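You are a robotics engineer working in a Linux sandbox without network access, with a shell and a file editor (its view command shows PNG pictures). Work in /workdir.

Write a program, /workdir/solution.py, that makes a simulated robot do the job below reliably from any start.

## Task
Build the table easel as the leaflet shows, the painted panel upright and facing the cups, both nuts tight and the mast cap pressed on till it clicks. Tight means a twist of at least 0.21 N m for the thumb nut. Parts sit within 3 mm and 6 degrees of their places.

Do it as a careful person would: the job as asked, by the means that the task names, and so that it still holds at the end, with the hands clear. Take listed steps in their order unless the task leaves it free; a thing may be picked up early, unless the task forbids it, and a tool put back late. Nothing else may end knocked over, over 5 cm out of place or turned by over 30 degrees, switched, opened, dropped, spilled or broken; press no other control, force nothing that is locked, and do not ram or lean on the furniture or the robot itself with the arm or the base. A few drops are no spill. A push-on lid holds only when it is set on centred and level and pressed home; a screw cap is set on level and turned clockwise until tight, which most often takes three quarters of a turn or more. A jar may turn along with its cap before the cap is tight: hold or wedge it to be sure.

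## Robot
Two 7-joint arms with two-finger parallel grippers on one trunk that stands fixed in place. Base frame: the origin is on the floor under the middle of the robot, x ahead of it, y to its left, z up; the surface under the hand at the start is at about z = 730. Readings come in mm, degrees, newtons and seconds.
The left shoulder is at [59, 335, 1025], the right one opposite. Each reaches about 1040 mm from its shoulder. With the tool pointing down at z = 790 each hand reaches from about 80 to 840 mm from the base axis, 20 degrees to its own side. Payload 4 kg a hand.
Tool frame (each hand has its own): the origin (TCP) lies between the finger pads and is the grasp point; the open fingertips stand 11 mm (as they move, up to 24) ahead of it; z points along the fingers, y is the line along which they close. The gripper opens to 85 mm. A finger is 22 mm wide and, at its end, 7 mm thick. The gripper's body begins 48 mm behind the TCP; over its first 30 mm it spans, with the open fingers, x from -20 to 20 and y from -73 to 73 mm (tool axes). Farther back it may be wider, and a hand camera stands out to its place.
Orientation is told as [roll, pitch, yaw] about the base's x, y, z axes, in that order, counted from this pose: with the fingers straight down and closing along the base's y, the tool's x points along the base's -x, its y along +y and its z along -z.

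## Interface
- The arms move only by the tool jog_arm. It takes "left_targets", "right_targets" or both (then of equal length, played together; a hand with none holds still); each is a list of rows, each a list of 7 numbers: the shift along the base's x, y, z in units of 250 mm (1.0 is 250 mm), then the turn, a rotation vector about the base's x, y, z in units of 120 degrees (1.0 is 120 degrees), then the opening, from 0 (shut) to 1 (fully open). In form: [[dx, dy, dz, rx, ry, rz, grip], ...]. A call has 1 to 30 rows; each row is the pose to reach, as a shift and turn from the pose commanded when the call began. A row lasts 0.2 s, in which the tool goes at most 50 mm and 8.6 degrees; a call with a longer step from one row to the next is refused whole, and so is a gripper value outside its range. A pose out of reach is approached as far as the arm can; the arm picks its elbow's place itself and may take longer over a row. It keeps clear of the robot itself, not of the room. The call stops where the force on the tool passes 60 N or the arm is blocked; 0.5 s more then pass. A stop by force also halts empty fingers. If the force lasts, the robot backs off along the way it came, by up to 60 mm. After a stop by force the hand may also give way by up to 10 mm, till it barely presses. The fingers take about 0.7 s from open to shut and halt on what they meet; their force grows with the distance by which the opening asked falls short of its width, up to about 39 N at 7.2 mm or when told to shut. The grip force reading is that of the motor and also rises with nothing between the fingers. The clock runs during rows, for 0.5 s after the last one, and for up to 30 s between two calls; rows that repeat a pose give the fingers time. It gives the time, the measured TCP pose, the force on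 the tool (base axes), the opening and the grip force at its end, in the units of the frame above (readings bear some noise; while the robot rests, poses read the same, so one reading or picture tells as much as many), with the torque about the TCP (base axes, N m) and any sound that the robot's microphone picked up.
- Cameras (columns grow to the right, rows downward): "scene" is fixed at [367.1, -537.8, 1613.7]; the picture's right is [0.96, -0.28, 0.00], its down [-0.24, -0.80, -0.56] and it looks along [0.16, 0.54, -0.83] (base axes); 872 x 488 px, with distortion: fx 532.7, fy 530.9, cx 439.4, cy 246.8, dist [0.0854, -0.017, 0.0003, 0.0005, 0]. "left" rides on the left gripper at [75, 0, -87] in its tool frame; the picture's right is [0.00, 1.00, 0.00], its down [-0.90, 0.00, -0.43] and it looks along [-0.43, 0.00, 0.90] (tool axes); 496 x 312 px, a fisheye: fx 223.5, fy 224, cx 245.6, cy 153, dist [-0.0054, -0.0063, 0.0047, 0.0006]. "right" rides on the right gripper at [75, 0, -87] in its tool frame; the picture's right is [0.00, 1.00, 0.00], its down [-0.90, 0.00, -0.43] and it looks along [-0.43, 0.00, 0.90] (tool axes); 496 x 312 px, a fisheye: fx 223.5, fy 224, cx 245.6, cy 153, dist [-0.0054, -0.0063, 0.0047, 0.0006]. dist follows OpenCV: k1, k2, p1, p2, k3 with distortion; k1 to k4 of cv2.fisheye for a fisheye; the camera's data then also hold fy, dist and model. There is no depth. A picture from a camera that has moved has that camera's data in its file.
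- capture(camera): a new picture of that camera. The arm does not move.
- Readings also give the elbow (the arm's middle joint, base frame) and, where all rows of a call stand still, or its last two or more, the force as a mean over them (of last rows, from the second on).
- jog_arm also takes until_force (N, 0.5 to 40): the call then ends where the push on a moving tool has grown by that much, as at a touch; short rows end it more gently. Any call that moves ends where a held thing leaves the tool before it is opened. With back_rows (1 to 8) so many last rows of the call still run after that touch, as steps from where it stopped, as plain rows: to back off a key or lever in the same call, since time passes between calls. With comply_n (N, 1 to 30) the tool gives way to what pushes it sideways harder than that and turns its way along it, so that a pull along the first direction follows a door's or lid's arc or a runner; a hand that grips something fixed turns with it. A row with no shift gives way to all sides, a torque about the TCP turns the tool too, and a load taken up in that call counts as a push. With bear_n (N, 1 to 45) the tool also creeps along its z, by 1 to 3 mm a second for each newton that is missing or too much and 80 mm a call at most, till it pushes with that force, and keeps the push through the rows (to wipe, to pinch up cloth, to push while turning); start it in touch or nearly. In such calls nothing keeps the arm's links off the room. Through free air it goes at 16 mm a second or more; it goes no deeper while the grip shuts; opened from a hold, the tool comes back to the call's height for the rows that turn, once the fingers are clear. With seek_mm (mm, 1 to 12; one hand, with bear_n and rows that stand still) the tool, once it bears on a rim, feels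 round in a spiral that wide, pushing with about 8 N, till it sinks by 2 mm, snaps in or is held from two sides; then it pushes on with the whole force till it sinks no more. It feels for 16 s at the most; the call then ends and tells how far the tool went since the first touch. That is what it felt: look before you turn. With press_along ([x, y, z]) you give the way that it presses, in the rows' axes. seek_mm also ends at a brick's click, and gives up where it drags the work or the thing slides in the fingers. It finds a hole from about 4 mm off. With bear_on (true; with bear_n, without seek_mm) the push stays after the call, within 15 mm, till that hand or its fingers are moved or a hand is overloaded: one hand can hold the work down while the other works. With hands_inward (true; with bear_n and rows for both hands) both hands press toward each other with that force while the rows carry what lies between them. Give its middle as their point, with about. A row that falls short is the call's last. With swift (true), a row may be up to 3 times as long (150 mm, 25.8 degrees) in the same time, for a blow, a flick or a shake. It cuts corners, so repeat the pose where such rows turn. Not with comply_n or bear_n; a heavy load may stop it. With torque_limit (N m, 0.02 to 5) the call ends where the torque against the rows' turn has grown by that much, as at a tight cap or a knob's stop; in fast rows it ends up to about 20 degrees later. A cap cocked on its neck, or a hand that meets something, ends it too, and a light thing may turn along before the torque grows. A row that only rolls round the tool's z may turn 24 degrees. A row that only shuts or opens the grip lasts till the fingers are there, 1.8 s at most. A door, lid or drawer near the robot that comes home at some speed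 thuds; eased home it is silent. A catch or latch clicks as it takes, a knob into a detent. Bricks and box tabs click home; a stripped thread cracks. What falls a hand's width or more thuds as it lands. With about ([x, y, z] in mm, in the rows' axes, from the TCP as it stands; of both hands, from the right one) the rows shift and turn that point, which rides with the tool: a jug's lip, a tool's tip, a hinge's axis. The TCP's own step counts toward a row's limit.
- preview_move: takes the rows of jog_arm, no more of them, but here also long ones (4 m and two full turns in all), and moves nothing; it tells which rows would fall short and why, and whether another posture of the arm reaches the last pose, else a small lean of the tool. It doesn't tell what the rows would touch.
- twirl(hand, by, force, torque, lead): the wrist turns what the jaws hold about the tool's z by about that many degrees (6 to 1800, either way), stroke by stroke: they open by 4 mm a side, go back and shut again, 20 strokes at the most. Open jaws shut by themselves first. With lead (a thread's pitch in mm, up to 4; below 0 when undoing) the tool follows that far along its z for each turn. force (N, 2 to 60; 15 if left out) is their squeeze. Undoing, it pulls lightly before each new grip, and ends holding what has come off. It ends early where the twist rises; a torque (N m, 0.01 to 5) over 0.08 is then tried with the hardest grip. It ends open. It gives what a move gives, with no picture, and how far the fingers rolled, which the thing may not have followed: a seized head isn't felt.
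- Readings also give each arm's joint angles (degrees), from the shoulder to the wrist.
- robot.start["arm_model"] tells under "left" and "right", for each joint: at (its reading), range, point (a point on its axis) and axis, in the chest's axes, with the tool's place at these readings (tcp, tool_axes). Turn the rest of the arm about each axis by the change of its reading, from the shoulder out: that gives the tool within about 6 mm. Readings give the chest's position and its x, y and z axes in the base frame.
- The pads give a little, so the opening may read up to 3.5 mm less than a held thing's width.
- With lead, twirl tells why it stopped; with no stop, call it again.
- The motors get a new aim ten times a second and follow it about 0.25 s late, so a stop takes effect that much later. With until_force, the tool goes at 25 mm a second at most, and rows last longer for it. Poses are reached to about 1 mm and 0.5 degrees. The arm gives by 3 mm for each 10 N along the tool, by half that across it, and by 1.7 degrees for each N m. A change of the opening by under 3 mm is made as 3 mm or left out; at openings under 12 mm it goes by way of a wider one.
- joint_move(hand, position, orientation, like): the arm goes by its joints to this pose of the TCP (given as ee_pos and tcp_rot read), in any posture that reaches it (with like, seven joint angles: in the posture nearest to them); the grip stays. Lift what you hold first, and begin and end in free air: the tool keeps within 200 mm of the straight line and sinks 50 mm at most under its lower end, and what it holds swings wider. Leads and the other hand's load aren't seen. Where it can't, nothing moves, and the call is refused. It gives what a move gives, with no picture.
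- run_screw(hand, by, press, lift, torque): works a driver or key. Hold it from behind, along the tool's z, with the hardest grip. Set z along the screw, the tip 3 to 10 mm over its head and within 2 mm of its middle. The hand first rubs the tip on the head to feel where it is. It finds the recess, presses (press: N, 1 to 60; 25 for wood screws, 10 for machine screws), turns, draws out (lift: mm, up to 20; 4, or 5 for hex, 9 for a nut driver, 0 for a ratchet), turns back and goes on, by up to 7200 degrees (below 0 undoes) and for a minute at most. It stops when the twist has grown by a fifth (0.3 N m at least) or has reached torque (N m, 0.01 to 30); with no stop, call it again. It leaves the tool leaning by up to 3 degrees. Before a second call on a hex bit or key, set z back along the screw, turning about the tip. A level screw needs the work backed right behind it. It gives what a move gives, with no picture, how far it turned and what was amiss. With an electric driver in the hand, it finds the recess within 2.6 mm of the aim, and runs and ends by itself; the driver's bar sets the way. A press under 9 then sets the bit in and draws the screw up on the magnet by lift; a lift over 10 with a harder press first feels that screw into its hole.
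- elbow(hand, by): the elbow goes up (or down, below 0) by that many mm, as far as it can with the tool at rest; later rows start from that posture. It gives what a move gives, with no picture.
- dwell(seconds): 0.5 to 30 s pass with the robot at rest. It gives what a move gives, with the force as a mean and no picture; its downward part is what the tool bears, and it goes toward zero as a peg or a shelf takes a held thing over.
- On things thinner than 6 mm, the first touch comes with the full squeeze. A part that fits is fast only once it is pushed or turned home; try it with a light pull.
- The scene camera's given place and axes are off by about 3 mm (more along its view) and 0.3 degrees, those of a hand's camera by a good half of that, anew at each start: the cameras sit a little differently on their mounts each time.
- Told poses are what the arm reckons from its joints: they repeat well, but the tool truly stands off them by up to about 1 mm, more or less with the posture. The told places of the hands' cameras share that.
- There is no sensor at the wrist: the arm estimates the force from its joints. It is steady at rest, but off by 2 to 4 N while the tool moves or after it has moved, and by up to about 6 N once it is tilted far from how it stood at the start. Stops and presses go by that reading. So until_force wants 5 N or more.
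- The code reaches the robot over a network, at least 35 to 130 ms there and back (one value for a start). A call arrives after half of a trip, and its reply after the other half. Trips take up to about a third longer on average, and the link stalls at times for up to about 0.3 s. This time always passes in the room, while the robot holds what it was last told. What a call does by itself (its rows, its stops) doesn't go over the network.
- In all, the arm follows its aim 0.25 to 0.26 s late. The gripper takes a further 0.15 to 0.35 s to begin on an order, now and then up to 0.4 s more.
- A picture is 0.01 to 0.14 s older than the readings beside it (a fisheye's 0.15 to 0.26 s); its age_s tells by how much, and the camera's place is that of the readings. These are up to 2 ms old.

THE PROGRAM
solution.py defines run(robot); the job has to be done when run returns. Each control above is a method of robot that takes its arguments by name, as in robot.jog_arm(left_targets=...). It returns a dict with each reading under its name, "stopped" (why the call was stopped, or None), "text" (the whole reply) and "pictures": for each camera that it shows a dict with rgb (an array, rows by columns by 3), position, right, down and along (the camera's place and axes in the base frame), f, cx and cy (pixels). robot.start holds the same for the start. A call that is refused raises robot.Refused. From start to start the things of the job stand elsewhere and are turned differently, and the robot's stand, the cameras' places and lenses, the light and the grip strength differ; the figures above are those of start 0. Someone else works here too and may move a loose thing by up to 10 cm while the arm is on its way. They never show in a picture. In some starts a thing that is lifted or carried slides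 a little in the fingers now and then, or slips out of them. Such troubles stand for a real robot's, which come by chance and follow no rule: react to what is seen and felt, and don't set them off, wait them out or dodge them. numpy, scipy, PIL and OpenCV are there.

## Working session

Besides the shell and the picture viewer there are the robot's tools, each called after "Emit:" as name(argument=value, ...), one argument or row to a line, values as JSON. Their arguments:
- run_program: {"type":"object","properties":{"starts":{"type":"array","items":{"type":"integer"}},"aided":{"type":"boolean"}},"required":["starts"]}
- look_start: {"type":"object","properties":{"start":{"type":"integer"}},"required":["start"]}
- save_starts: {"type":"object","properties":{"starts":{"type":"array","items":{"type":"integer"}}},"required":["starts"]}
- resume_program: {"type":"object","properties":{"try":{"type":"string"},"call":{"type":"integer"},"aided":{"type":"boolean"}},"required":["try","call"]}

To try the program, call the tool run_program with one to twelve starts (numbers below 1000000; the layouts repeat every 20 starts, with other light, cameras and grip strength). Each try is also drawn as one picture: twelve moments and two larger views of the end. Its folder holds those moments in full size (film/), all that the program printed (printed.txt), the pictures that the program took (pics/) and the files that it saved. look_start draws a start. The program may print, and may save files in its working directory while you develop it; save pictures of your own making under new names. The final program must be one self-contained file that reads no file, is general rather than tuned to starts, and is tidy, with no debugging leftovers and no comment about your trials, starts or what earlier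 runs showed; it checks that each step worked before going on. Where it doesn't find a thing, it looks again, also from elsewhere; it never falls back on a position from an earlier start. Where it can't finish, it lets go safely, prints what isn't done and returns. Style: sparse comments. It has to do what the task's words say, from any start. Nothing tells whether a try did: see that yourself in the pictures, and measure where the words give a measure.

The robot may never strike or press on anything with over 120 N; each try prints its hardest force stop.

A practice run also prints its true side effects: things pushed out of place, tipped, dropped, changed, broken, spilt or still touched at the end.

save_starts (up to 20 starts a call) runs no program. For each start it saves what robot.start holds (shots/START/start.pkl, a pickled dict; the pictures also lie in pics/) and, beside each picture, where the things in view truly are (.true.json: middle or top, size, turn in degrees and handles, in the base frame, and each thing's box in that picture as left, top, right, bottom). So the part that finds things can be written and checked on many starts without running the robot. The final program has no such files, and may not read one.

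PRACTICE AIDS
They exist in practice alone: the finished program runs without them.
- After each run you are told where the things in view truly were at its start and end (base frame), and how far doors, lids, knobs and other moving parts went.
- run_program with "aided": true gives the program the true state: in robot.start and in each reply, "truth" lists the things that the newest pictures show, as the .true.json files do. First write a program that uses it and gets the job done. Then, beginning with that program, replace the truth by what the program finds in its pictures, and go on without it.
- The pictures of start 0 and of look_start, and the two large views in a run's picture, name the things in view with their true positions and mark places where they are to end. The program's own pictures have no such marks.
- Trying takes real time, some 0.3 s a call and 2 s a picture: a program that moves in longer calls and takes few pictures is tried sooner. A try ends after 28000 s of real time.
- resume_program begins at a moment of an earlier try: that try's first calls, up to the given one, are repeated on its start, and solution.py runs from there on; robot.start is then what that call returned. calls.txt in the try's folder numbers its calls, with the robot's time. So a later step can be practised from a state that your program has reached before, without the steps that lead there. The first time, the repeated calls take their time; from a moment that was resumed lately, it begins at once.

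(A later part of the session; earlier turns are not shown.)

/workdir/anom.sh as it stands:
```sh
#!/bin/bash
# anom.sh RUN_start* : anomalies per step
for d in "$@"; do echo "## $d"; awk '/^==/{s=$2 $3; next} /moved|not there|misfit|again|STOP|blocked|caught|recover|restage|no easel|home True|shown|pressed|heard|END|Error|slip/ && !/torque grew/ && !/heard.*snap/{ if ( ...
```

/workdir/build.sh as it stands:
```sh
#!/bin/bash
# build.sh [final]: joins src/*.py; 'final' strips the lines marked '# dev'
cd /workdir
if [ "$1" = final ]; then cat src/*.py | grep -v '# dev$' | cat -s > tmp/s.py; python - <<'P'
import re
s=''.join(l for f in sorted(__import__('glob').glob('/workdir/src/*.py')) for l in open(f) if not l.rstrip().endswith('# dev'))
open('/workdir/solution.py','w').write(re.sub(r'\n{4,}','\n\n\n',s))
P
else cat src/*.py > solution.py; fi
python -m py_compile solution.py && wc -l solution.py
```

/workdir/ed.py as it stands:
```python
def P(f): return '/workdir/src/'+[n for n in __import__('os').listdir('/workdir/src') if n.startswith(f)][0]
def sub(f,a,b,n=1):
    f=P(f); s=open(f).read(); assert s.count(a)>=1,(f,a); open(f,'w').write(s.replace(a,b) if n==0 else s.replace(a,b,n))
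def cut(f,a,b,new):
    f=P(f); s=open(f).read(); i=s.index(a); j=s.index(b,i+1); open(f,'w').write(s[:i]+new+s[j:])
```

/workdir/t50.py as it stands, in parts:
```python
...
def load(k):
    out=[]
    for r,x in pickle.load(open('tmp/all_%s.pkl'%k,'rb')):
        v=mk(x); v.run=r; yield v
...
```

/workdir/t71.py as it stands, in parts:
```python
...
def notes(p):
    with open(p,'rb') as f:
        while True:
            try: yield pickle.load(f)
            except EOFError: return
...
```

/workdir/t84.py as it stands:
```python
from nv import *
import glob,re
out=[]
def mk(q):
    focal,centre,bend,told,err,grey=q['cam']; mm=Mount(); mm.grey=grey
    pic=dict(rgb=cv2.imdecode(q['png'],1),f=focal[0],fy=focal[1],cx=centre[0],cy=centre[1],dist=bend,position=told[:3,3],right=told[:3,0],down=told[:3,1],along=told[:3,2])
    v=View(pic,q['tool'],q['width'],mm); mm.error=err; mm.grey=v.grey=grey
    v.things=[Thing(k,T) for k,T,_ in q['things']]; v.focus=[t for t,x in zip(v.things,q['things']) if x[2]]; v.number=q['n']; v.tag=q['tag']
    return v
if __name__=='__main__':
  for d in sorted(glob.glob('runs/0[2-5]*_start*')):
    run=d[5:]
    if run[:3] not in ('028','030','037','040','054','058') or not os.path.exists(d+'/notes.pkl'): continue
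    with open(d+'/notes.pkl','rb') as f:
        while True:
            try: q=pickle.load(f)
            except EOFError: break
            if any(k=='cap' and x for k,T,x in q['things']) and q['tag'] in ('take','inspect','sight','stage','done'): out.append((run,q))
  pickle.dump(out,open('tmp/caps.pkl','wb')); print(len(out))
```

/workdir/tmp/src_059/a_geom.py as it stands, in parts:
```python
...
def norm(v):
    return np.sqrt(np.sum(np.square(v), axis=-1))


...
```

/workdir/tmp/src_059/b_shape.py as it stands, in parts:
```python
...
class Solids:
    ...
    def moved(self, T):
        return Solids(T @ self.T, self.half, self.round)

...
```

View /workdir/runs/059_start171/film.png

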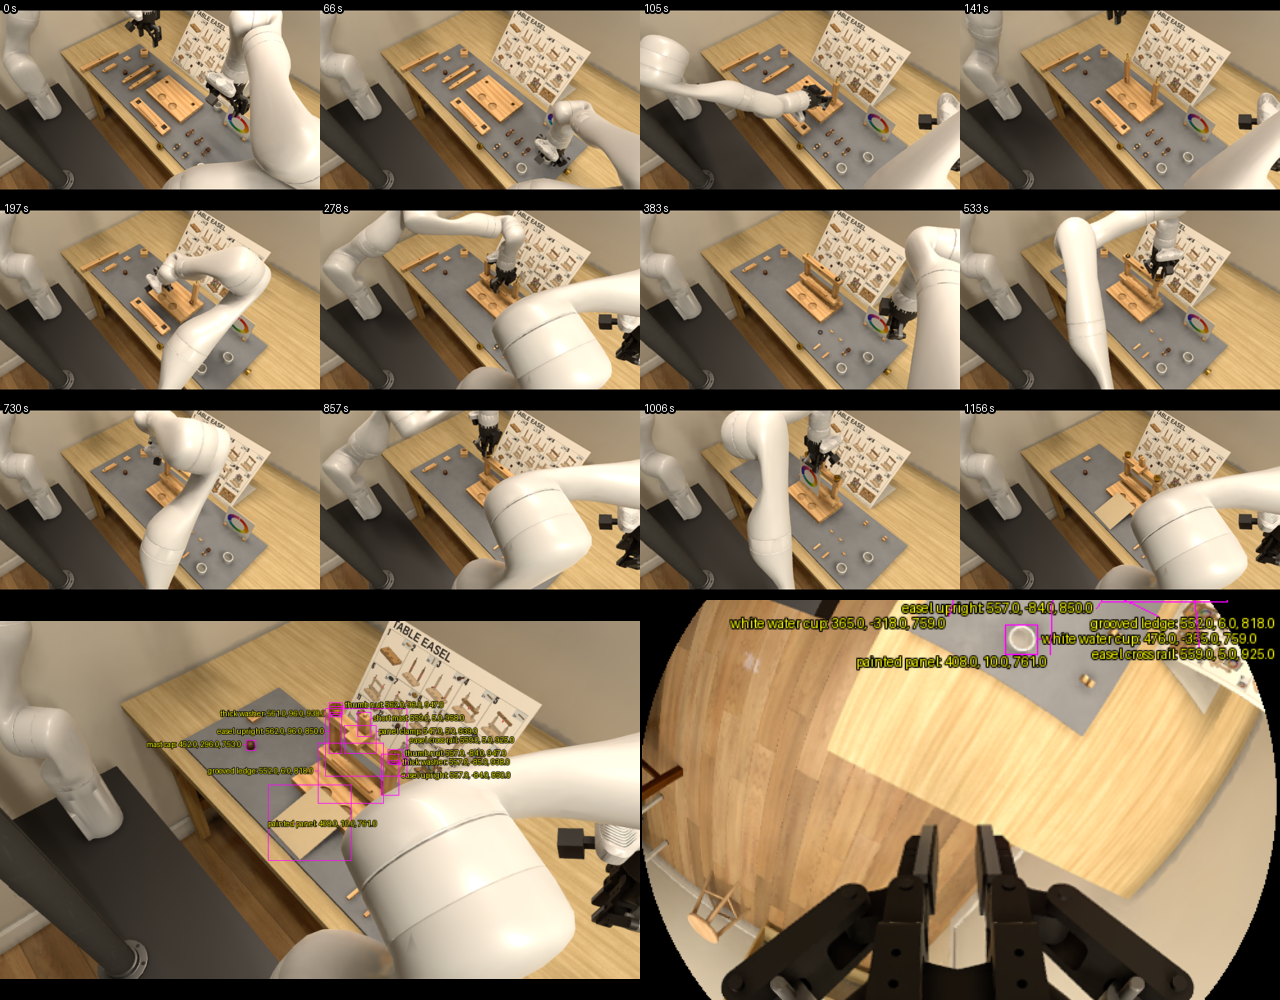

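```bash
cd /workdir; for r in 028_start86 037_start109 059_start166 020_start16 020_start2; do echo == $r; awk '/^== /{k=$2} k~/panel/' runs/$r/log.txt | grep -v "every row" | grep -B2 -A2 "left the tool" | cut -c1-140; done; echo; for d in runs/0{21,24,25,26,27,28,30,37,40,54,58,59}_start*; do [ -f $d/log.txt ] && awk -v d=${d#runs/} '/^== /{k=$2} /   grip /{h=1} / done #| stage #|shoved/{h=0} /left the tool/{if(h)print d, k; h=0}' $d/log.txt; done | awk '{c[$2]++} END{for(k in c) printf "%s %d; ", k, c[k]}'; ls -d runs/0{21,24,25,26,27,28,30,37,40,54,58,59}_start* | wc -l; sed -n 1,30p src/c_parts.py; cat src/g_plan.py
```

```text
== 028_start86
845 take #[92] panel m0.81 [-2.   0.3 -0.1 -0.  -1.5  0.1]
   grip 4.0 4 [ 0.49  0.05 -0.22 -0.1   0.1   0.04] [ 0.49  0.05 -0.32]
   STOP stopped in row 8 (right hand): the held thing left the tool; the commanded pose is now the measured one []
panel (0.67, 0.66, 595, -256, 817, 4, True)
870 recover #[94, 95] panel m0.68
== 037_start109
1195 take #[122] panel m0.79 [-2.1 -0.  -0.1  0.2 -1.4  0. ]
   grip 3.8 4 [-0.22 -0.21  0.5  -0.07  0.08 -0.07] [-0.12 -0.11  0.3 ]
   STOP stopped in row 7 (right hand): the held thing left the tool; the commanded pose is now the measured one []
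panel (0.71, 0.71, 703, -153, 818, 0, True)
1214 recover #[124, 125] panel m0.78
== 059_start166
898 take #[100] panel m0.79 [-2.   1.1 -0.1  0.  -1.4 -0. ]
   grip 4.1 4 [-0.61  0.88 -0.31 -0.26 -0.16  0.03] [-0.61  0.88 -0.51]
   STOP stopped in row 7 (right hand): the held thing left the tool; the commanded pose is now the measured one []
panel (0.75, 0.66, 596, -252, 817, 5, True)
917 recover #[102, 103] panel m0.66
== 020_start16
971 take #[99] panel m0.87 e[-1.3 -0.4  0.3] t5/5 [-3.  -0.2 -0.2  0.3 -1.5  0.1]
   grip 3.9 4 [ 0.41  0.19 -0.29 -0.18 -0.2  -0.09]
   STOP stopped in row 2 (right hand): the held thing left the tool; the commanded pose is now the measured one []
Traceback (most recent call last):
  File "solution.py", line 2058, in persist
== 020_start2
964 take #[118] panel m0.51 e[ 1.5 -2.1  1. ] t5/5 [-0.7 -1.3  0.1 -0.3 -1.3  1.5]
   grip 3.9 4 [ 0.13 -0.02 -0.12  0.01  0.15 -0.66]
   STOP stopped in row 2 (left hand): the held thing left the tool; the commanded pose is now the measured one []
Traceback (most recent call last):
  File "solution.py", line 2058, in persist

('upright', 7; ('peg', 3; ('panel', 4; ('nut', 4; ('mast', 2; ('cap', 6; ('rail', 7; ('cup', 3; ('washer', 3; ('ledge', 7; 140


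# ---------------------------------------------------------------- the kit

POST = 90.
SIDES = (-1, 1)

WHEEL = circle(48)[:, [2, 0, 1]]

SHAPES = {
    'base': Shape('wood', [box((-110, 40), 120, (-26, 0))],
                  [box(7.3, (s * POST - 7.3, s * POST + 7.3), (-21, 0)) for s in SIDES]
                  + [rod(20, -8, 0, (-80, s * 36, 0)) for s in SIDES]),
    'upright': Shape('wood', [box(7, 7, (-20, 0)), box(10, 10, (0, 146)), rod(3.5, 146, 184)],
                     [rod(4.1, -10, 10, (0, 0, 32), X)]),
    'peg': Shape('brown', [rod(7.6, -13.4, -.5), rod(3.8, -.5, 26.2)], dome=(26.2, 3.8), step=2., rough=.5),
    'ledge': Shape('wood', [box((-32, 18), 114, (0, 20)), box((-32, -24), 64, (20, 30))],
                   [box((-24, -19), 64, (10, 20))]
                   + [box(10.5, (s * POST - 10.5, s * POST + 10.5), (0, 20)) for s in SIDES]
                   + [box((-32, -10.5), (s * POST - 8.6, s * POST + 8.6), (0, 4)) for s in SIDES]),
    'rail': Shape('wood', [box(13, 110, (0, 22))],
                  [box(4.5, 8, (0, 22)), rod(4.1, -13, -4.5, (0, 0, 13), X), rod(4.1, 4.5, 13, (0, 0, 13), X)]
                  + [rod(4.5, 0, 22, (0, s * POST, 0)) for s in SIDES]),
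    'washer': Shape('slate', [rod(11, 0, 4)], [rod(4.5, 0, 4)], step=2., rough=.25),
    'nut': Shape('brass', [rod(7, 0, 4), rod(13.55, 4, 14)], [rod(3.9, 0, 14)], step=2., rough=.3),
    'mast': Shape('wood', [box(4.2, 7.7, (-21, 0)), box(7, 11, (0, 56)), rod(4, 56, 65)],
                  [rod(4.1, -4.2, 4.2, (0, 0, -9), X)], step=2.),
    'panel': Shape('white', [box(2, 60, (0, 150))], prints=[(n * r + [-2, 0, 75], -X, n) for r in (32, 50) for n in WHEEL]),
    'clamp': Shape('wood', [box((-38, 14), 20, (0, 12)), box((-38, -30), 20, (-11, 0))], [box(7.5, 11.5, (0, 12))], step=2.),
    'cap': Shape('brown', [rod(10.4, 0, 11.3)], [rod(4.2, 0, 8)], dome=(11.3, 10.6), step=2., rough=.4),


# ---------------------------------------------------------------- grips and plans

# For each kind: the closing axes with the widths across them, the spots to grip, and how far the tips go past a spot.
HOLDS = {
    'upright': ([(Y, 20), (X, 20)], [(0, 0, 80), (0, 0, 105), (0, 0, 128)], (0, 4, 8)),
    'mast': ([(Y, 22), (X, 14)], [(0, 0, 32), (0, 0, 42)], (-3, -1, 2, 5)),
    'peg': ([(X, 15.2)], [(0, 0, -9), (0, 0, -12)], (2.5, 4, 6)),
    'ledge': ([(X, 50)], [(-7, y, 10) for y in (0, -11, 11, -23, 23)], (-2, 1, 7)),
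    'rail': ([(X, 26), (Z, 22)], [(0, y, 11) for y in (0, -25, 25, -45, 45)], (2, 8)),
    'washer': ([(X, 22)], [(0, 0, 2)], (1.5, 3.5, 5)),
    'nut': ([(X, 26.7)], [(0, 0, 8.5), (0, 0, 11)], (1, 3, 6)),
    'cap': ([(X, 21)], [(0, 0, 7), (0, 0, 10)], (1, 3, 5)),
    'cup': ([(X, 38)], [(0, 0, 18), (0, 0, 25)], (4, 8)),
    'panel': ([(X, 4)], [(0, y, z) for y in (-46, -36, 36, 46) for z in (138, 120)], (8,)),
    'clamp': ([(Y, 40), (X, 52)], [(-12, 0, 6), (-18, 0, 6)], (-1, 2, 5)),
}
PAD = grid((-9.5, 10), (-36, -1), 1.5, 0.).reshape(-1, 3)[:, [0, 2, 1]]


class Grip:
    def __init__(self, shape, width, spot, depth, R, inside):
        self.width, self.spot = width, np.array(spot, float)
        self.T = pose(self.spot + R[:, 2] * (depth - tip(width)), R)
        pads = [place(self.T, PAD + Z * tip(width) + Y * s * (width / 2 - .15)) for s in SIDES]
        contact, balls = pads[0][inside(pads[0]) & inside(pads[1])], hand_balls(width + 3)
        self.cost = np.inf
        if len(contact) >= 5 and (shape.bulk.distance(place(self.T, balls[:, :3])) > balls[:, 3:]).all():
            firm = norm(contact - contact.mean(0)).mean()
            self.cost = 40 / firm + norm(cross(contact.mean(0) - shape.middle, R[:, 1])) / 8


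def approaches(kind, axis, step):
    """The tool's axes all around a closing axis."""
    return [rot(axis * a) @ swing(Y, axis) @ rot(Z * flip) for flip in (180, 0)[kind in ROUND:] for a in np.arange(0, 360, step)]


@functools.lru_cache(None)
def grips(kind):
    shape, step = SHAPES[kind], {'rail': 15, 'clamp': 15, 'panel': 15, 'ledge': 3.75}.get(kind, 7.5)
    found = [Grip(shape, width, spot, depth, R, shape.holds)
             for (axis, width), spot, depth in itertools.product(*HOLDS[kind]) for R in approaches(kind, axis, step)]
    return [grip for grip in found if grip.cost < 40]


def pinches(thing, slack=.8):
    """Poorer grips across a part or any block of it, also off the pads' middle, as low as the ground or a step in it allows."""
    shape, up, found = thing.shape, thing.T[2, :3], []
    blocks = np.r_[np.stack([shape.solids.T[:, :3, 3], shape.solids.half], 1), [[shape.middle, np.ptp(shape.hull, axis=0) / 2]]]
    axes = (unit(cross(up + X * 1e-4, Z)), Z) if thing.kind in ROUND else (X, Y, Z)
    for (centre, half), axis in itertools.product(blocks[np.unique(blocks.round(), True, axis=0)[1]], axes):
        along, width, slope = np.eye(3)[np.argmax(half * (axis < .99))], 2 * norm(half * axis), abs(axis @ up)
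        spots = centre + np.outer(ticks(half @ along, 30), along) if width < 70 and slope < .6 else []
        for spot, aside, R in itertools.product(spots, (-8, -4, 0, 4, 8), approaches(thing.kind, axis, 7.5 if thing.kind in ROUND else 15)):
            spot, sink = spot + R[:, 0] * aside, -R[:, 2] @ up
            height = spot @ up - (shape.hull @ up).min() - 10.5 * abs(R[:, 0] @ up) - (width / 2 + 7) * slope - .3
            for depth in {min((height - step) / sink, 6) for step in (0, 4, 8, 12, 26)} if sink > .2 else ():
                if depth > -12:
                    found.append(Grip(shape, width, spot, depth, R, lambda p: shape.bulk.distance(p).min(1) < slack))
                    found[-1].cost += abs(aside) / 2 + 70 * abs(R[:, 0] @ up) * (thing.kind == 'washer')
    return [grip for grip in found if grip.cost < 40]


def twins(kind):
    """The turns that leave a part as it was."""
    if kind in ROUND:
        turns = [rot(Z * a) for a in range(0, 360, 15)]
    else:
        turns = [rot(Z * a) for a in ((0, 180) if kind in ('upright', 'mast', 'rail') else (0,))]
    return np.array([pose(R=R) for R in turns])


def strain(arm, tools):
    """How ill the tool poses suit the arm."""
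    lean = np.degrees(np.arccos(np.clip(-tools[..., 2, 2], -1, 1)))
    stretch, outward = arm.stretch(tools), unit((tools[..., :3, 3] - arm.shoulder) * [1, 1, 0])
    cost = (lean / 22) ** 2 + 14 * ramp(stretch, 650, REACH) ** 3 + 1.5 * np.sum(tools[..., :3, 0] * outward, -1)
    cost += 8 * ramp(-np.sum(tools[..., :3, 2] * outward, -1), .4, .9) + 3 * ramp(-tools[..., 1, 3] * arm.side, -100, 250)
    return np.where((stretch < REACH) & (stretch > 270) & (lean < 100) & (tools[..., 1, 3] * arm.side > -260), cost, np.inf)


def gape(room, grip, tool, extras=(14, 9)):
    """An opening with which the empty hand can come to this pose or leave it, or None."""
    if room.admits(hand_balls(grip.width), [tool], .6):
        for extra in extras:
            width = min(85, max(grip.width + extra, 12))
            if room.admits(hand_balls(width), [backed(tool, d) for d in (0, 7, 15, 25, 40, STANDOFF)], [.6, 1, 1.5, 2, 3, 4]):
                return width


class Plan:
    """Which hand takes a thing how, and how it turns it on the way. Poses are the part's unless they are named tool."""

    def __init__(self, arm, grip, taken, given, gapes):
        self.arm, self.grip, self.taken, self.given, self.gapes = arm, grip, taken, given, gapes


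def righted(T, share=1.):
    """A leaning panel's pose, turned toward the upright in its slot."""
    return turned(T, rotvec(swing(T[:3, 2], Z)) * share, place(T, Z * 10))


def freed(thing, tool):
    """Where the hand starts to lift a thing. A leaning panel would jam in its feet."""
    return righted(thing.T) @ inv(thing.T) @ tool if thing.kind == 'panel' else tool


def lifted(arm, thing, tool):
    return arm.within_reach(shifted(freed(thing, tool), Z * (45 if thing.kind == 'panel' else 30)), REACH)


def withdrawn(arm, tool):
    return arm.within_reach(backed(tool), REACH, 262)


def plan(arms, room, thing, track, tries=40, options=None):
    """A way to take a thing and to bring it along a track of poses, or None."""
    options, same = options or grips(thing.kind), twins(thing.kind)
    tools = same[None] @ np.array([g.T for g in options])[:, None]
    takes, gives, track = thing.T @ tools, track[-1] @ tools, np.array(track)
    start = track[0] @ tools
    ranked = []
    for n, arm in enumerate(arms):
        take = strain(arm, takes) + np.array([g.cost for g in options])[:, None]
        give = np.mean([strain(arm, T @ tools) for T in track], 0) + taste(thing.kind, tools)
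        for k in np.flatnonzero(np.isfinite(take.min(1) + give.min(1))):
            cost = take[k][:, None] + give[k] - 1.2 * np.einsum('ia,ja->ij', takes[k, :, :3, 0], gives[k, :, :3, 0])
            i, j = np.nonzero(np.isfinite(cost))
            ranked.append(np.column_stack([cost[i, j], np.full((len(i), 2), (n, k)), i, j]))
    ranked = np.vstack([np.zeros((0, 5))] + ranked)
    whole = Room([thing], room.groups)
    own = Room([thing])

    @functools.lru_cache(None)
    def can_take(k, i):
        width = gape(room, options[k], takes[k, i])
        if width and own.admits(hand_balls(width), [backed(takes[k, i], d) for d in (10, 25, STANDOFF)]):
            rising = [shifted(freed(thing, takes[k, i]), Z * d) for d in (8, 18, 30)]
            if room.admits(hand_balls(options[k].width), rising, 6 if thing.kind == 'panel' else 1):
                return width

    @functools.lru_cache(None)
    def can_give(k, j):
        width = gape(room, options[k], gives[k, j])
        way = chain(track, 12)
        if width and room.admits(hand_balls(options[k].width), np.array([track[0]] + way) @ tools[k, j], 1):
            if room.admits(hand_balls(width), between(gives[k, j], backed(gives[k, j]), 12)):
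                return width

    @functools.lru_cache(None)
    def reached(n, k, i):
        arm, tool = arms[n], takes[k, i]
        return arm.route(arm.q, arm.aim, backed(tool), hand_balls(can_take(k, i)), whole, [tool, lifted(arm, thing, tool)])[1]

    failures = {}
    for n, k, i, j in ranked[np.argsort(ranked[:, 0]), 1:].astype(int).tolist():
        if not (can_take(k, i) and can_give(k, j)):
            continue
        ends = [(n, end, *np.round(T[:3, [0, 2]] * 2).ravel()) for end, T in enumerate((takes[k, i], gives[k, j]))]
        if max(failures.get(end, 0) for end in ends) > 2:
            continue
        arm, grip, q = arms[n], options[k], reached(n, k, i)
        if q is not None:
            balls = np.vstack([hand_balls(grip.width), load_balls(thing, inv(tools[k, i]))])
            then = [*track[1:] @ tools[k, j], withdrawn(arm, gives[k, j])]
            if arm.route(q, lifted(arm, thing, takes[k, i]), start[k, j], balls, room, then)[0]:
                return Plan(arm, grip, tools[k, i], tools[k, j], (can_take(k, i), can_give(k, j)))
        end = ends[reached(n, k, i) is not None]
        failures[end] = failures.get(end, 0) + 1
        tries -= 1
        if not tries:
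            break


def plan_slide(arms, room, thing, slides, options, tries=40):
    """A way to pinch a thing and the tool's poses along one of the slides, or None."""
    same, whole = twins(thing.kind), Room([thing], room.groups)
    tools = same[None] @ np.reshape([g.T for g in options], (-1, 1, 4, 4))
    costs = np.array([strain(arm, thing.T @ tools) for arm in arms]) + np.array([g.cost for g in options])[:, None]
    for n, k, i in np.argwhere(costs < np.inf)[np.argsort(costs[costs < np.inf])]:
        arm, grip, tool = arms[n], options[k], thing.T @ tools[k, i]
        width = gape(room, grip, tool, (9, 6))
        if width and whole.admits(hand_balls(width), [backed(tool, d) for d in (10, 25, STANDOFF)]):
            for path in ([shifted(tool, shift) for shift in slide] for slide in slides):
                if room.admits(hand_balls(grip.width), chain(path, 10)) and gape(room, grip, path[-1], (9,)):
                    if arm.route(arm.q, arm.aim, backed(tool), hand_balls(width), whole, [tool, *path])[0]:
                        return Plan(arm, grip, tools[k, i], tools[k, i], (width, max(grip.width + 9, 12))), path
                    tries -= 1
                    break
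        if not tries:
            break


def taste(kind, tools):
    """What speaks against a way of holding a part while it goes in, apart from the arm's strain."""
    cost = np.zeros(tools.shape[:2])
    if kind in ('upright', 'mast'):
        cost += 10 * ramp(tools[..., 2, 0], -.2, .2)
    if kind in ('nut', 'cap'):
        cost += 25 * (1 + tools[..., 2, 2])
    return cost
```

```bash
cd /workdir; cat > t89.py <<'E'
from t84 import *
import collections
W=collections.defaultdict(list)
for d in sorted(glob.glob('runs/05[489]_start*')+glob.glob('runs/040_start*')+glob.glob('runs/037_start*')):
    if not os.path.exists(d+'/notes.pkl'): continue
    with open(d+'/notes.pkl','rb') as f:
        while True:
            try: q=pickle.load(f)
            except EOFError: break
            b=q.get('before')
            if b and b['held']: W[b['things'][b['held']][0]].append((round(q['width']-b['width'],1),q['width'],d[5:],q['n']))
for k,v in W.items(): print(k,len(v),sorted(v)[:4])
E
python t89.py; W=40 bash anom.sh 059_start{164,165,166,167,168,169,170,172,173,174,175} | cut -c1-700
```

```text
upright 286 [(-0.1, 19.9, '037_start104', 14), (-0.1, 19.9, '037_start104', 15), (-0.1, 19.9, '037_start104', 19), (-0.1, 19.9, '037_start104', 20)]
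peg 752 [(-0.2, 15.0, '054_start135', 102), (-0.2, 15.0, '054_start135', 103), (-0.2, 15.0, '054_start135', 104), (-0.2, 15.0, '054_start135', 105)]
ledge 185 [(-0.4, 7.6, '037_start110', 50), (-0.1, 49.9, '037_start105', 43), (-0.1, 49.9, '037_start105', 44), (-0.1, 49.9, '037_start105', 45)]
rail 284 [(-0.2, 25.8, '040_start117', 45), (-0.2, 25.8, '040_start117', 46), (-0.2, 25.8, '040_start118', 49), (-0.2, 25.8, '040_start118', 50)]
washer 232 [(-1.7, 20.3, '054_start129', 67), (-1.7, 20.3, '054_start129', 68), (-1.6, 20.4, '037_start105', 61), (-1.6, 20.4, '037_start105', 62)]
nut 315 [(-0.0, 26.9, '037_start109', 94), (0.1, 26.8, '040_start125', 121), (0.1, 26.8, '040_start125', 122), (0.1, 26.8, '040_start125', 123)]
mast 181 [(-0.2, 21.8, '054_start130', 93), (-0.2, 21.8, '054_start130', 97), (-0.2, 21.8, '054_start130', 98), (-0.2, 21.8, '054_start130', 99)]
panel 138 [(-4.0, 0.0, '059_start171', 113), (-4.0, 0.0, '059_start171', 114), (-0.2, 3.8, '037_start109', 129), (-0.2, 3.8, '037_start109', 130)]
clamp 173 [(-0.2, 51.8, '054_start128', 108), (-0.2, 51.8, '054_start128', 109), (-0.2, 51.8, '054_start128', 110), (-0.1, 39.9, '037_start109', 136)]
cap 184 [(-0.6, 20.4, '037_start110', 185), (-0.6, 20.4, '037_start110', 186), (-0.6, 20.4, '037_start110', 187), (-0.6, 20.4, '037_start110', 188)]
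cup 250 [(-0.9, 37.1, '040_start116', 125), (-0.9, 37.1, '040_start116', 126), (-0.9, 37.1, '040_start121', 122), (-0.9, 37.1, '040_start121', 123)]
## 059_start164

('ledge',0) | STOP stopped in row 4 (left hand): the |215 recover #[41, 42] ledge m0.73
('peg',0) | STOP stopped in row 2 (right hand): the
('panel',0) | moved panel 38 126 267 0 [-1.8 -0.7 -0.| slip? 0.65 0.63 [-0.8 -4.8 -2.3 -3.1 0.| moved panel -37 146 296 2 [-4. 0.1 0. -
('cap',0) | slip? 0.63 0.43 [-0.3 0.3 1.5 3.2 3.2 -| slip? 0.74 0.54 [-0.7 0.9 1.9 2. 2. 0. 
('cup',1) | moved clamp 171 235 544 10 [-0.2 -0.3 -|END 1206.6 []
## 059_start165

('upright',1) |restage upright left w20 [ 0. 0. 80.] c6
('ledge',0) | home True left 4.4 off [ 0.4 -0.5 -0. ]
('washer',1) | slip? 0.87 0.68 [ 2. -0.4 -2.2 -0. -0.2
('nut',1) |618 recover #[75, 76] nut m0.62
('panel',0) | moved panel 39 126 282 0 [-2. 1.8 -0.1 | slip? 0.74 0.54 [ 0.3 -8.4 -4.9 -12. -0| slip? 0.77 0.71 [-0.7 -5.6 -3.8 -3.7 0.| moved panel -44 125 222 4 [-4.1 -1.9 -0
('cup',1) | shown peg 0 2|END 1234.9 []
## 059_start166

('upright',-1) |48 not there #[12] upright m0.00|60 recover #[13, 14] upright m0.81
('upright',1) |restage upright left w20 [ 0. 0. 80.] c6
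('ledge',0) | slip? 0.75 0.53 [ 0.7 1.6 -2.1 1.4 -0. | slip? 0.89 0.68 [ 0.4 0.5 -1.7 0.9 -0. 
('nut',1) | caught -0.2 [-0.3 1. 3.6]| caught -0.2 [-0.2 1.3 3.6]| caught -0.2 [0.6 1.7 4. ]
('peg',0) | STOP stopped in row 2 (right hand): the
('panel',0) | moved panel 27 133 276 0 [-2. 1.1 -0.1 | STOP stopped in row 7 (right hand): the|917 recover #[102, 103] panel m0.66| slip? 0.70 0.54 [ 0.3 0. 0.5 -6.2 -0.2 | moved panel -29 134 275 2 [-4.2 -0.5 -0
('clamp',0) | slip? 0.65 0.57 [ 0.6 0. -0.8 -0.1 -2.6
('cap',0) | home True left 1.5 off [ 0. -0.1 -0. ] 
('cup',1) | shown washer 23 54| shown cap 1 2|END 1273.5 []
## 059_start167

('upright',-1) | caught 1.3 [-0.3 2.3 7.2]
('ledge',0) | slip? 0.76 0.29 [ 0.9 1.2 -3. 2.6 -0.1 
('washer',-1) | slip? 0.78 0.62 [ 3.3 1.9 -3. 0.4 -0.7 | slip? 0.78 0.58 [ 2.6 1.5 -2.5 0.6 -1. 
('nut',-1) | slip? 0.68 0.26 [ 2. 1.2 -0.9 -0.9 1.4 | slip? 0.80 0.44 [ 1.6 0.9 -1.1 -1.2 1.8
('peg',0) | STOP stopped in row 2 (left hand): the 
('panel',0) | moved panel 29 225 377 2 [-1.7 -1.1 -0.| slip? 0.71 0.59 [ 0.4 8.4 2.8 9.9 -0.3 | slip? 0.59 0.48 [-0.8 0.3 -3.4 4.5 0.8 | moved panel -20 110 375 10 [-2.2 0.9 -0
('cap',0) | slip? 0.40 0.43 [-0.2 1.4 0.1 -2.5 -0.7| slip? 0.90 0.69 [-0.3 1.2 0. -2.3 -0.6 
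('cup',1) | moved clamp 127 222 565 8 [-0. 0.4 -0. |END 1179.7 []
## 059_start168
|restage cup left w38 [ 0. 0. 18.] c7.3 (
('peg',-1) | STOP stopped in row 2 (right hand): the
('ledge',0) | slip? 0.71 0.25 [ 0.7 0.7 -2.1 1.6 0. 0
('rail',0) | slip? 0.14 0.26 [-0. 0.7 -5.6 0.4 -0.1 | moved rail 28 134 286 5 [-0. 0.7 -5.6 0
('nut',1) | moved washer 5 16 43 1 [-2.4 -0.2 -0.2 
('peg',0) | STOP stopped in row 2 (right hand): the
('panel',0) | moved panel 5 125 269 0 [-1.8 -0.2 -0.1| slip? 0.67 0.59 [ 0.4 -3.4 -2.3 -4.3 -0| slip? 0.63 0.53 [-0.8 -4.8 -1.5 -3.2 0.| moved panel 9 108 224 1 [-3.7 -0.5 -0. 
('cup',1) | STOP stopped in row 3 (right hand): the|1120 recover #[130, 131] cup m0.49| moved washer 14 35 88 2 [ 0.1 3.2 -0.3 | shown washer 56 131|END 1222.3 []
## 059_start169
|restage cup right w38 [ 0. 0. 18.] c8.0 
('peg',1) | STOP stopped in row 2 (left hand): the 
('ledge',0) | slip? 0.79 0.50 [ 0.8 1. -2.8 1.9 -0. 0
('nut',-1) | moved rail 255 258 577 15 [-1. -1.4 0. | moved washer 4 17 66 2 [-0.2 2.2 -0.1 -
('nut',1) | moved washer 9 22 46 1 [ 2.2 -0.4 0.1 -
('peg',0) | STOP stopped in row 2 (left hand): the 
('panel',0) | moved panel 44 202 363 2 [-1.6 -0.1 -0.| slip? 0.68 0.55 [ 0.2 -1.9 -3.5 3.8 -0.| slip? 0.68 0.50 [-0.9 -0. -2.6 4.6 0.8 | moved panel -4 217 354 6 [-3.6 -0.8 -0.
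('clamp',0) | slip? 0.67 0.44 [ 0.3 -0.2 -0.2 -0.1 -2| slip? 0.28 0.72 [ 0. -0.3 -1.8 -0.1 -3.| moved clamp 227 258 481 27 [ 0.1 -0.4 -
('cup',1) | moved washer 1 12 55 2 [-2.6 -0.2 -0.1 | shown washer 31 61| shown mast 3 8|END 1210.7 []
## 059_start170

('upright',-1) | slip? 0.35 0.29 [ 1.2 -0. 0. -0.4 -1.5 | slip? 0.67 0.27 [ 2.4 -0.1 0.1 -0.5 -2.
('upright',1) |restage upright left w20 [ 0. 0. 80.] c6| STOP stopped in row 4 (left hand): the |143 recover #[19, 20] upright m0.80|restage upright left w20 [ 0. 0. 80.] c6
('ledge',0) | slip? 0.19 0.55 [ 1.7 1.7 -5.9 -3.6 -0.| moved ledge 80 168 381 13 [ 1.7 1.7 -5.| slip? 0.41 0.33 [ 0.1 -1.2 0.2 -0.9 -0.
('mast',0) |restage mast left w22 [ 0. 0. 32.] c7.9 
('panel',0) | moved panel 18 124 259 1 [-2. 1. -0.2 0| slip? 0.53 0.42 [-0.9 7.2 -2.1 4.8 0.7 | moved panel -6 146 272 1 [-3.9 0.2 -0. 
('clamp',0) | slip? 0.24 0.54 [ 0.3 -0.2 -1.8 -4. 0. | moved clamp 149 191 521 15 [ 0.3 -0.2 -
('cap',0) | slip? 0.35 0.17 [ 0.2 -0.4 -0.8 8.7 2.2| slip? 0.83 0.50 [ 0.1 -0.2 -0.3 8.4 2.1| home True left 2.3 off [ 0.1 -1. -0. ] 
('cup',1) | moved clamp 108 182 526 4 [ 0.8 -1. -0.| shown nut 19 40|END 1443.1 []
## 059_start172

('upright',1) |restage upright left w20 [ 0. 0. 80.] c6| home True left 0.9 off [0.4 0.2 0. ] [-
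('panel',0) | moved panel 92 156 309 0 [-2.4 0.8 -0.1| moved panel 62 157 325 1 [-2.1 -1.5 -0.
('cap',0) | slip? 0.39 0.24 [ 0.9 1.2 1.5 0.8 -0.5 | slip? 0.88 0.71 [ 0.6 1.1 1.4 1. -0.6 -| moved base 513 525 1496 18 [-2.4 -1.6 -
('cup',1) | moved clamp 160 271 635 11 [ 0.1 0.6 -0|END 1162.9 []
## 059_start173

('upright',-1) | STOP stopped in row 1 (left hand): the |70 recover #[14, 15] upright m0.87
('peg',-1) | STOP stopped in row 2 (right hand): the
('panel',0) | moved panel 73 217 468 1 [-1.9 0.3 -0.1| slip? 0.70 0.58 [ 0. 4.5 -2.8 5.9 -0. -| slip? 0.69 0.41 [-0.1 12.3 5.2 12.6 0.1| moved panel -18 157 360 18 [-3.2 0.3 -0
('cup',1) | moved clamp 77 113 285 10 [ 2. -1.4 0.3| shown washer 23 53|END 1210.1 []
## 059_start174

('upright',1) | slip? 0.26 0.59 [ 1.1 -0.1 0.3 0. -3. 0| moved upright 86 182 338 4 [ 1.1 -0.1 0
('nut',1) | moved washer 3 20 65 1 [-2.3 -0.8 -0.2 
('peg',0) | slip? 0.39 0.33 [-1.7 0.4 -1.1 -0. -0.4| slip? 0.80 0.58 [-1.8 0.6 -1.1 -0. -0.6| STOP stopped in row 2 (right hand): the
('panel',0) | moved panel 47 142 212 0 [-2.2 -0.7 -0.| moved panel -1 111 264 1 [-4.3 0.1 0. -
('cup',-1) | slip? 0.50 0.21 [ 1. 0.5 0.2 0.2 -0.9 0
('cup',1) |END 1121.9 []
## 059_start175

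('ledge',0) | slip? 0.76 0.52 [ 0.8 0.9 -1.9 1.4 0.1 | slip? 0.82 0.63 [ 0.4 0.4 -1.8 1.3 -0. 
('nut',-1) | caught -0.2 [0.5 0.5 4.1]
('peg',0) | slip? 0.37 0.54 [-1.5 1. -1.8 -0. 0.1 0| moved peg 94 128 259 10 [-1.5 1. -1.8 -| STOP stopped in row 2 (right hand): the
('panel',0) | moved panel 56 137 273 0 [-2. 1.1 -0.1 | slip? 0.79 0.70 [ 0.2 -3.7 -2.2 -4.4 -0| moved panel -50 115 274 2 [-4.2 -1.6 -0
('cap',0) | slip? 0.55 0.20 [ 0.3 -0.1 2.2 0.7 1.1 
('cup',1) | shown washer 14 29|END 1107.6 []
```

```bash
cd /workdir; cat > e_tmp.py <<'E'
from ed import sub
sub('h','''        count = max(map(len, paths.values())) + 1
''','''        # A part may have slipped out while only the other arm moved.
        if any(arm.thing and arm.opening < arm.grip + 1 for arm in paths):
            raise Astray
        count = max(map(len, paths.values())) + 1
''')
E
python e_tmp.py; rm e_tmp.py; ./build.sh; grep -n "\.grip = \|\.grip, .* = " src/*.py | cut -c1-150; for d in runs/0{28,30,37,40,54,58,59}_start*; do if grep -q nudged $d/log.txt; then echo -n "${d#runs/} "; grep -h "faced" $d/log.txt | sed 's/.*m0\.[0-9]* //' | tr '\n' ' '; echo; fi; done; for d in runs/0{37,40,54,58,59}_start*; do grep -h "faced" $d/log.txt | tail -1 | sed 's/.*m0\.[0-9]* //; s/[][]//g' | awk '{printf "(%.1f %.1f) ", $1,$2}'; done; ls runs/059_start167 runs/059_start167/film | head -30
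```

```text
2896 solution.py
src/f_arm.py:103:        self.aim, self.grip, self.trail = self.at, 85., [self.at]
src/g_plan.py:96:        self.arm, self.grip, self.taken, self.given, self.gapes = arm, grip, taken, given, gapes
src/h_rig.py:101:        arm.grip = width
src/i_job.py:251:        arm.grip = way.gapes[0]
src/i_job.py:898:                arm.grip = 22
src/i_job.py:960:        arm.grip, total, stops = 38, 0., 0
src/i_job.py:1016:        arm.grip = 65
028_start83 [-1.5  -2.58  0.7 ] [-0.52  0.32  0.63] 
028_start84 [-2.83  0.37  1.08] [-0.24  0.3   0.78] 
028_start86 [-1.8  -2.13  0.75] [-0.67  0.16  0.73] 
028_start88 [-0.91 -1.87  0.71] [-0.95  0.45  0.61] 
028_start90 [-1.82 -1.45  0.65] [-0.29  0.29  0.51] 
030_start103 [ 0.6  -1.92  0.64] [-0.58 -0.97  0.58] 
037_start104 [-2.92 -3.65  0.88] [-0.24 -0.66  0.91] 
037_start113 [-2.79 -0.58  0.81] [-0.64  0.31  0.64] 
040_start117 [-1.92 -1.89  0.82] [-0.48  0.    0.71] 
040_start124 [-0.12 -4.12  0.66] [-0.83 -0.96  0.63] 
054_start129 [-3.33 -0.39  0.95] [-0.75  0.14  0.45] 
054_start131 [-2.37 -1.09  0.95] [-0.62 -0.05  0.68] 
054_start134 [-2.   -1.56  0.95] [-0.5   0.39  0.94] 
054_start137 [-1.66 -2.21  0.8 ] [-1.02 -0.21  0.65] 
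058_start156 [-3.06 -0.62  0.88] [-0.95 -0.67  0.78] 
059_start165 [-1.82 -1.34  0.92] [-0.66  0.15  0.64] 
059_start168 [-2.37 -0.77  0.83] [-0.58  0.7   0.63] 
(-0.2 -0.7) (-2.2 -0.3) (-2.1 0.6) (-1.0 -0.7) (-1.1 0.7) (-0.9 -0.8) (-1.9 -0.7) (1.4 -1.3) (-0.6 0.3) (-1.5 0.7) (-0.7 0.3) (-1.0 0.1) (-0.5 0.0) (-1.8 0.4) (-1.7 0.3) (-1.8 -0.0) (-1.3 0.7) (-1.4 1.4) (-0.8 -1.0) (-1.1 0.6) (-1.1 -0.8) (-0.8 0.1) (-2.1 -0.4) (-0.6 -0.1) (-2.0 -0.9) (-1.0 0.9) (-0.5 0.4) (-2.1 0.3) (-1.6 -1.0) (-1.0 -0.2) (-2.0 0.1) (-1.2 -0.2) (-2.2 0.4) (-1.3 -0.9) (-0.9 -0.7) (-1.2 1.2) (-1.9 -1.0) (-1.1 -0.4) (-1.5 -1.2) (-0.9 0.7) (-1.4 0.2) (1.5 0.1) (-2.0 -0.0) (-0.7 0.1) (-1.9 -1.1) (-0.6 1.5) (-0.6 0.7) (-1.6 -0.4) (-2.1 0.8) (-1.2 -0.4) (-1.3 0.2) (-2.2 0.4) (-1.7 -0.5) runs/059_start167:
calls.txt
film
film.png
log.txt
notes.pkl
pics
printed.txt
solution.py
states.pkl

runs/059_start167/film:
00_0s.png
01_63s.png
02_101s.png
03_145s.png
04_206s.png
05_296s.png
06_369s.png
07_517s.png
08_710s.png
09_878s.png
10_1026s.png
11_1180s.png
```

```bash
cd /workdir; cat > e_tmp.py <<'E'
from ed import sub
sub('i',"if norm(miss[:2] * [1, 1.3]) < 2.5 or","if norm(miss[:2] * [1, 1.3]) < 2.1 or")
E
python e_tmp.py; rm e_tmp.py; ./build.sh; cp -r src tmp/src_060
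```

```text
2896 solution.py
```

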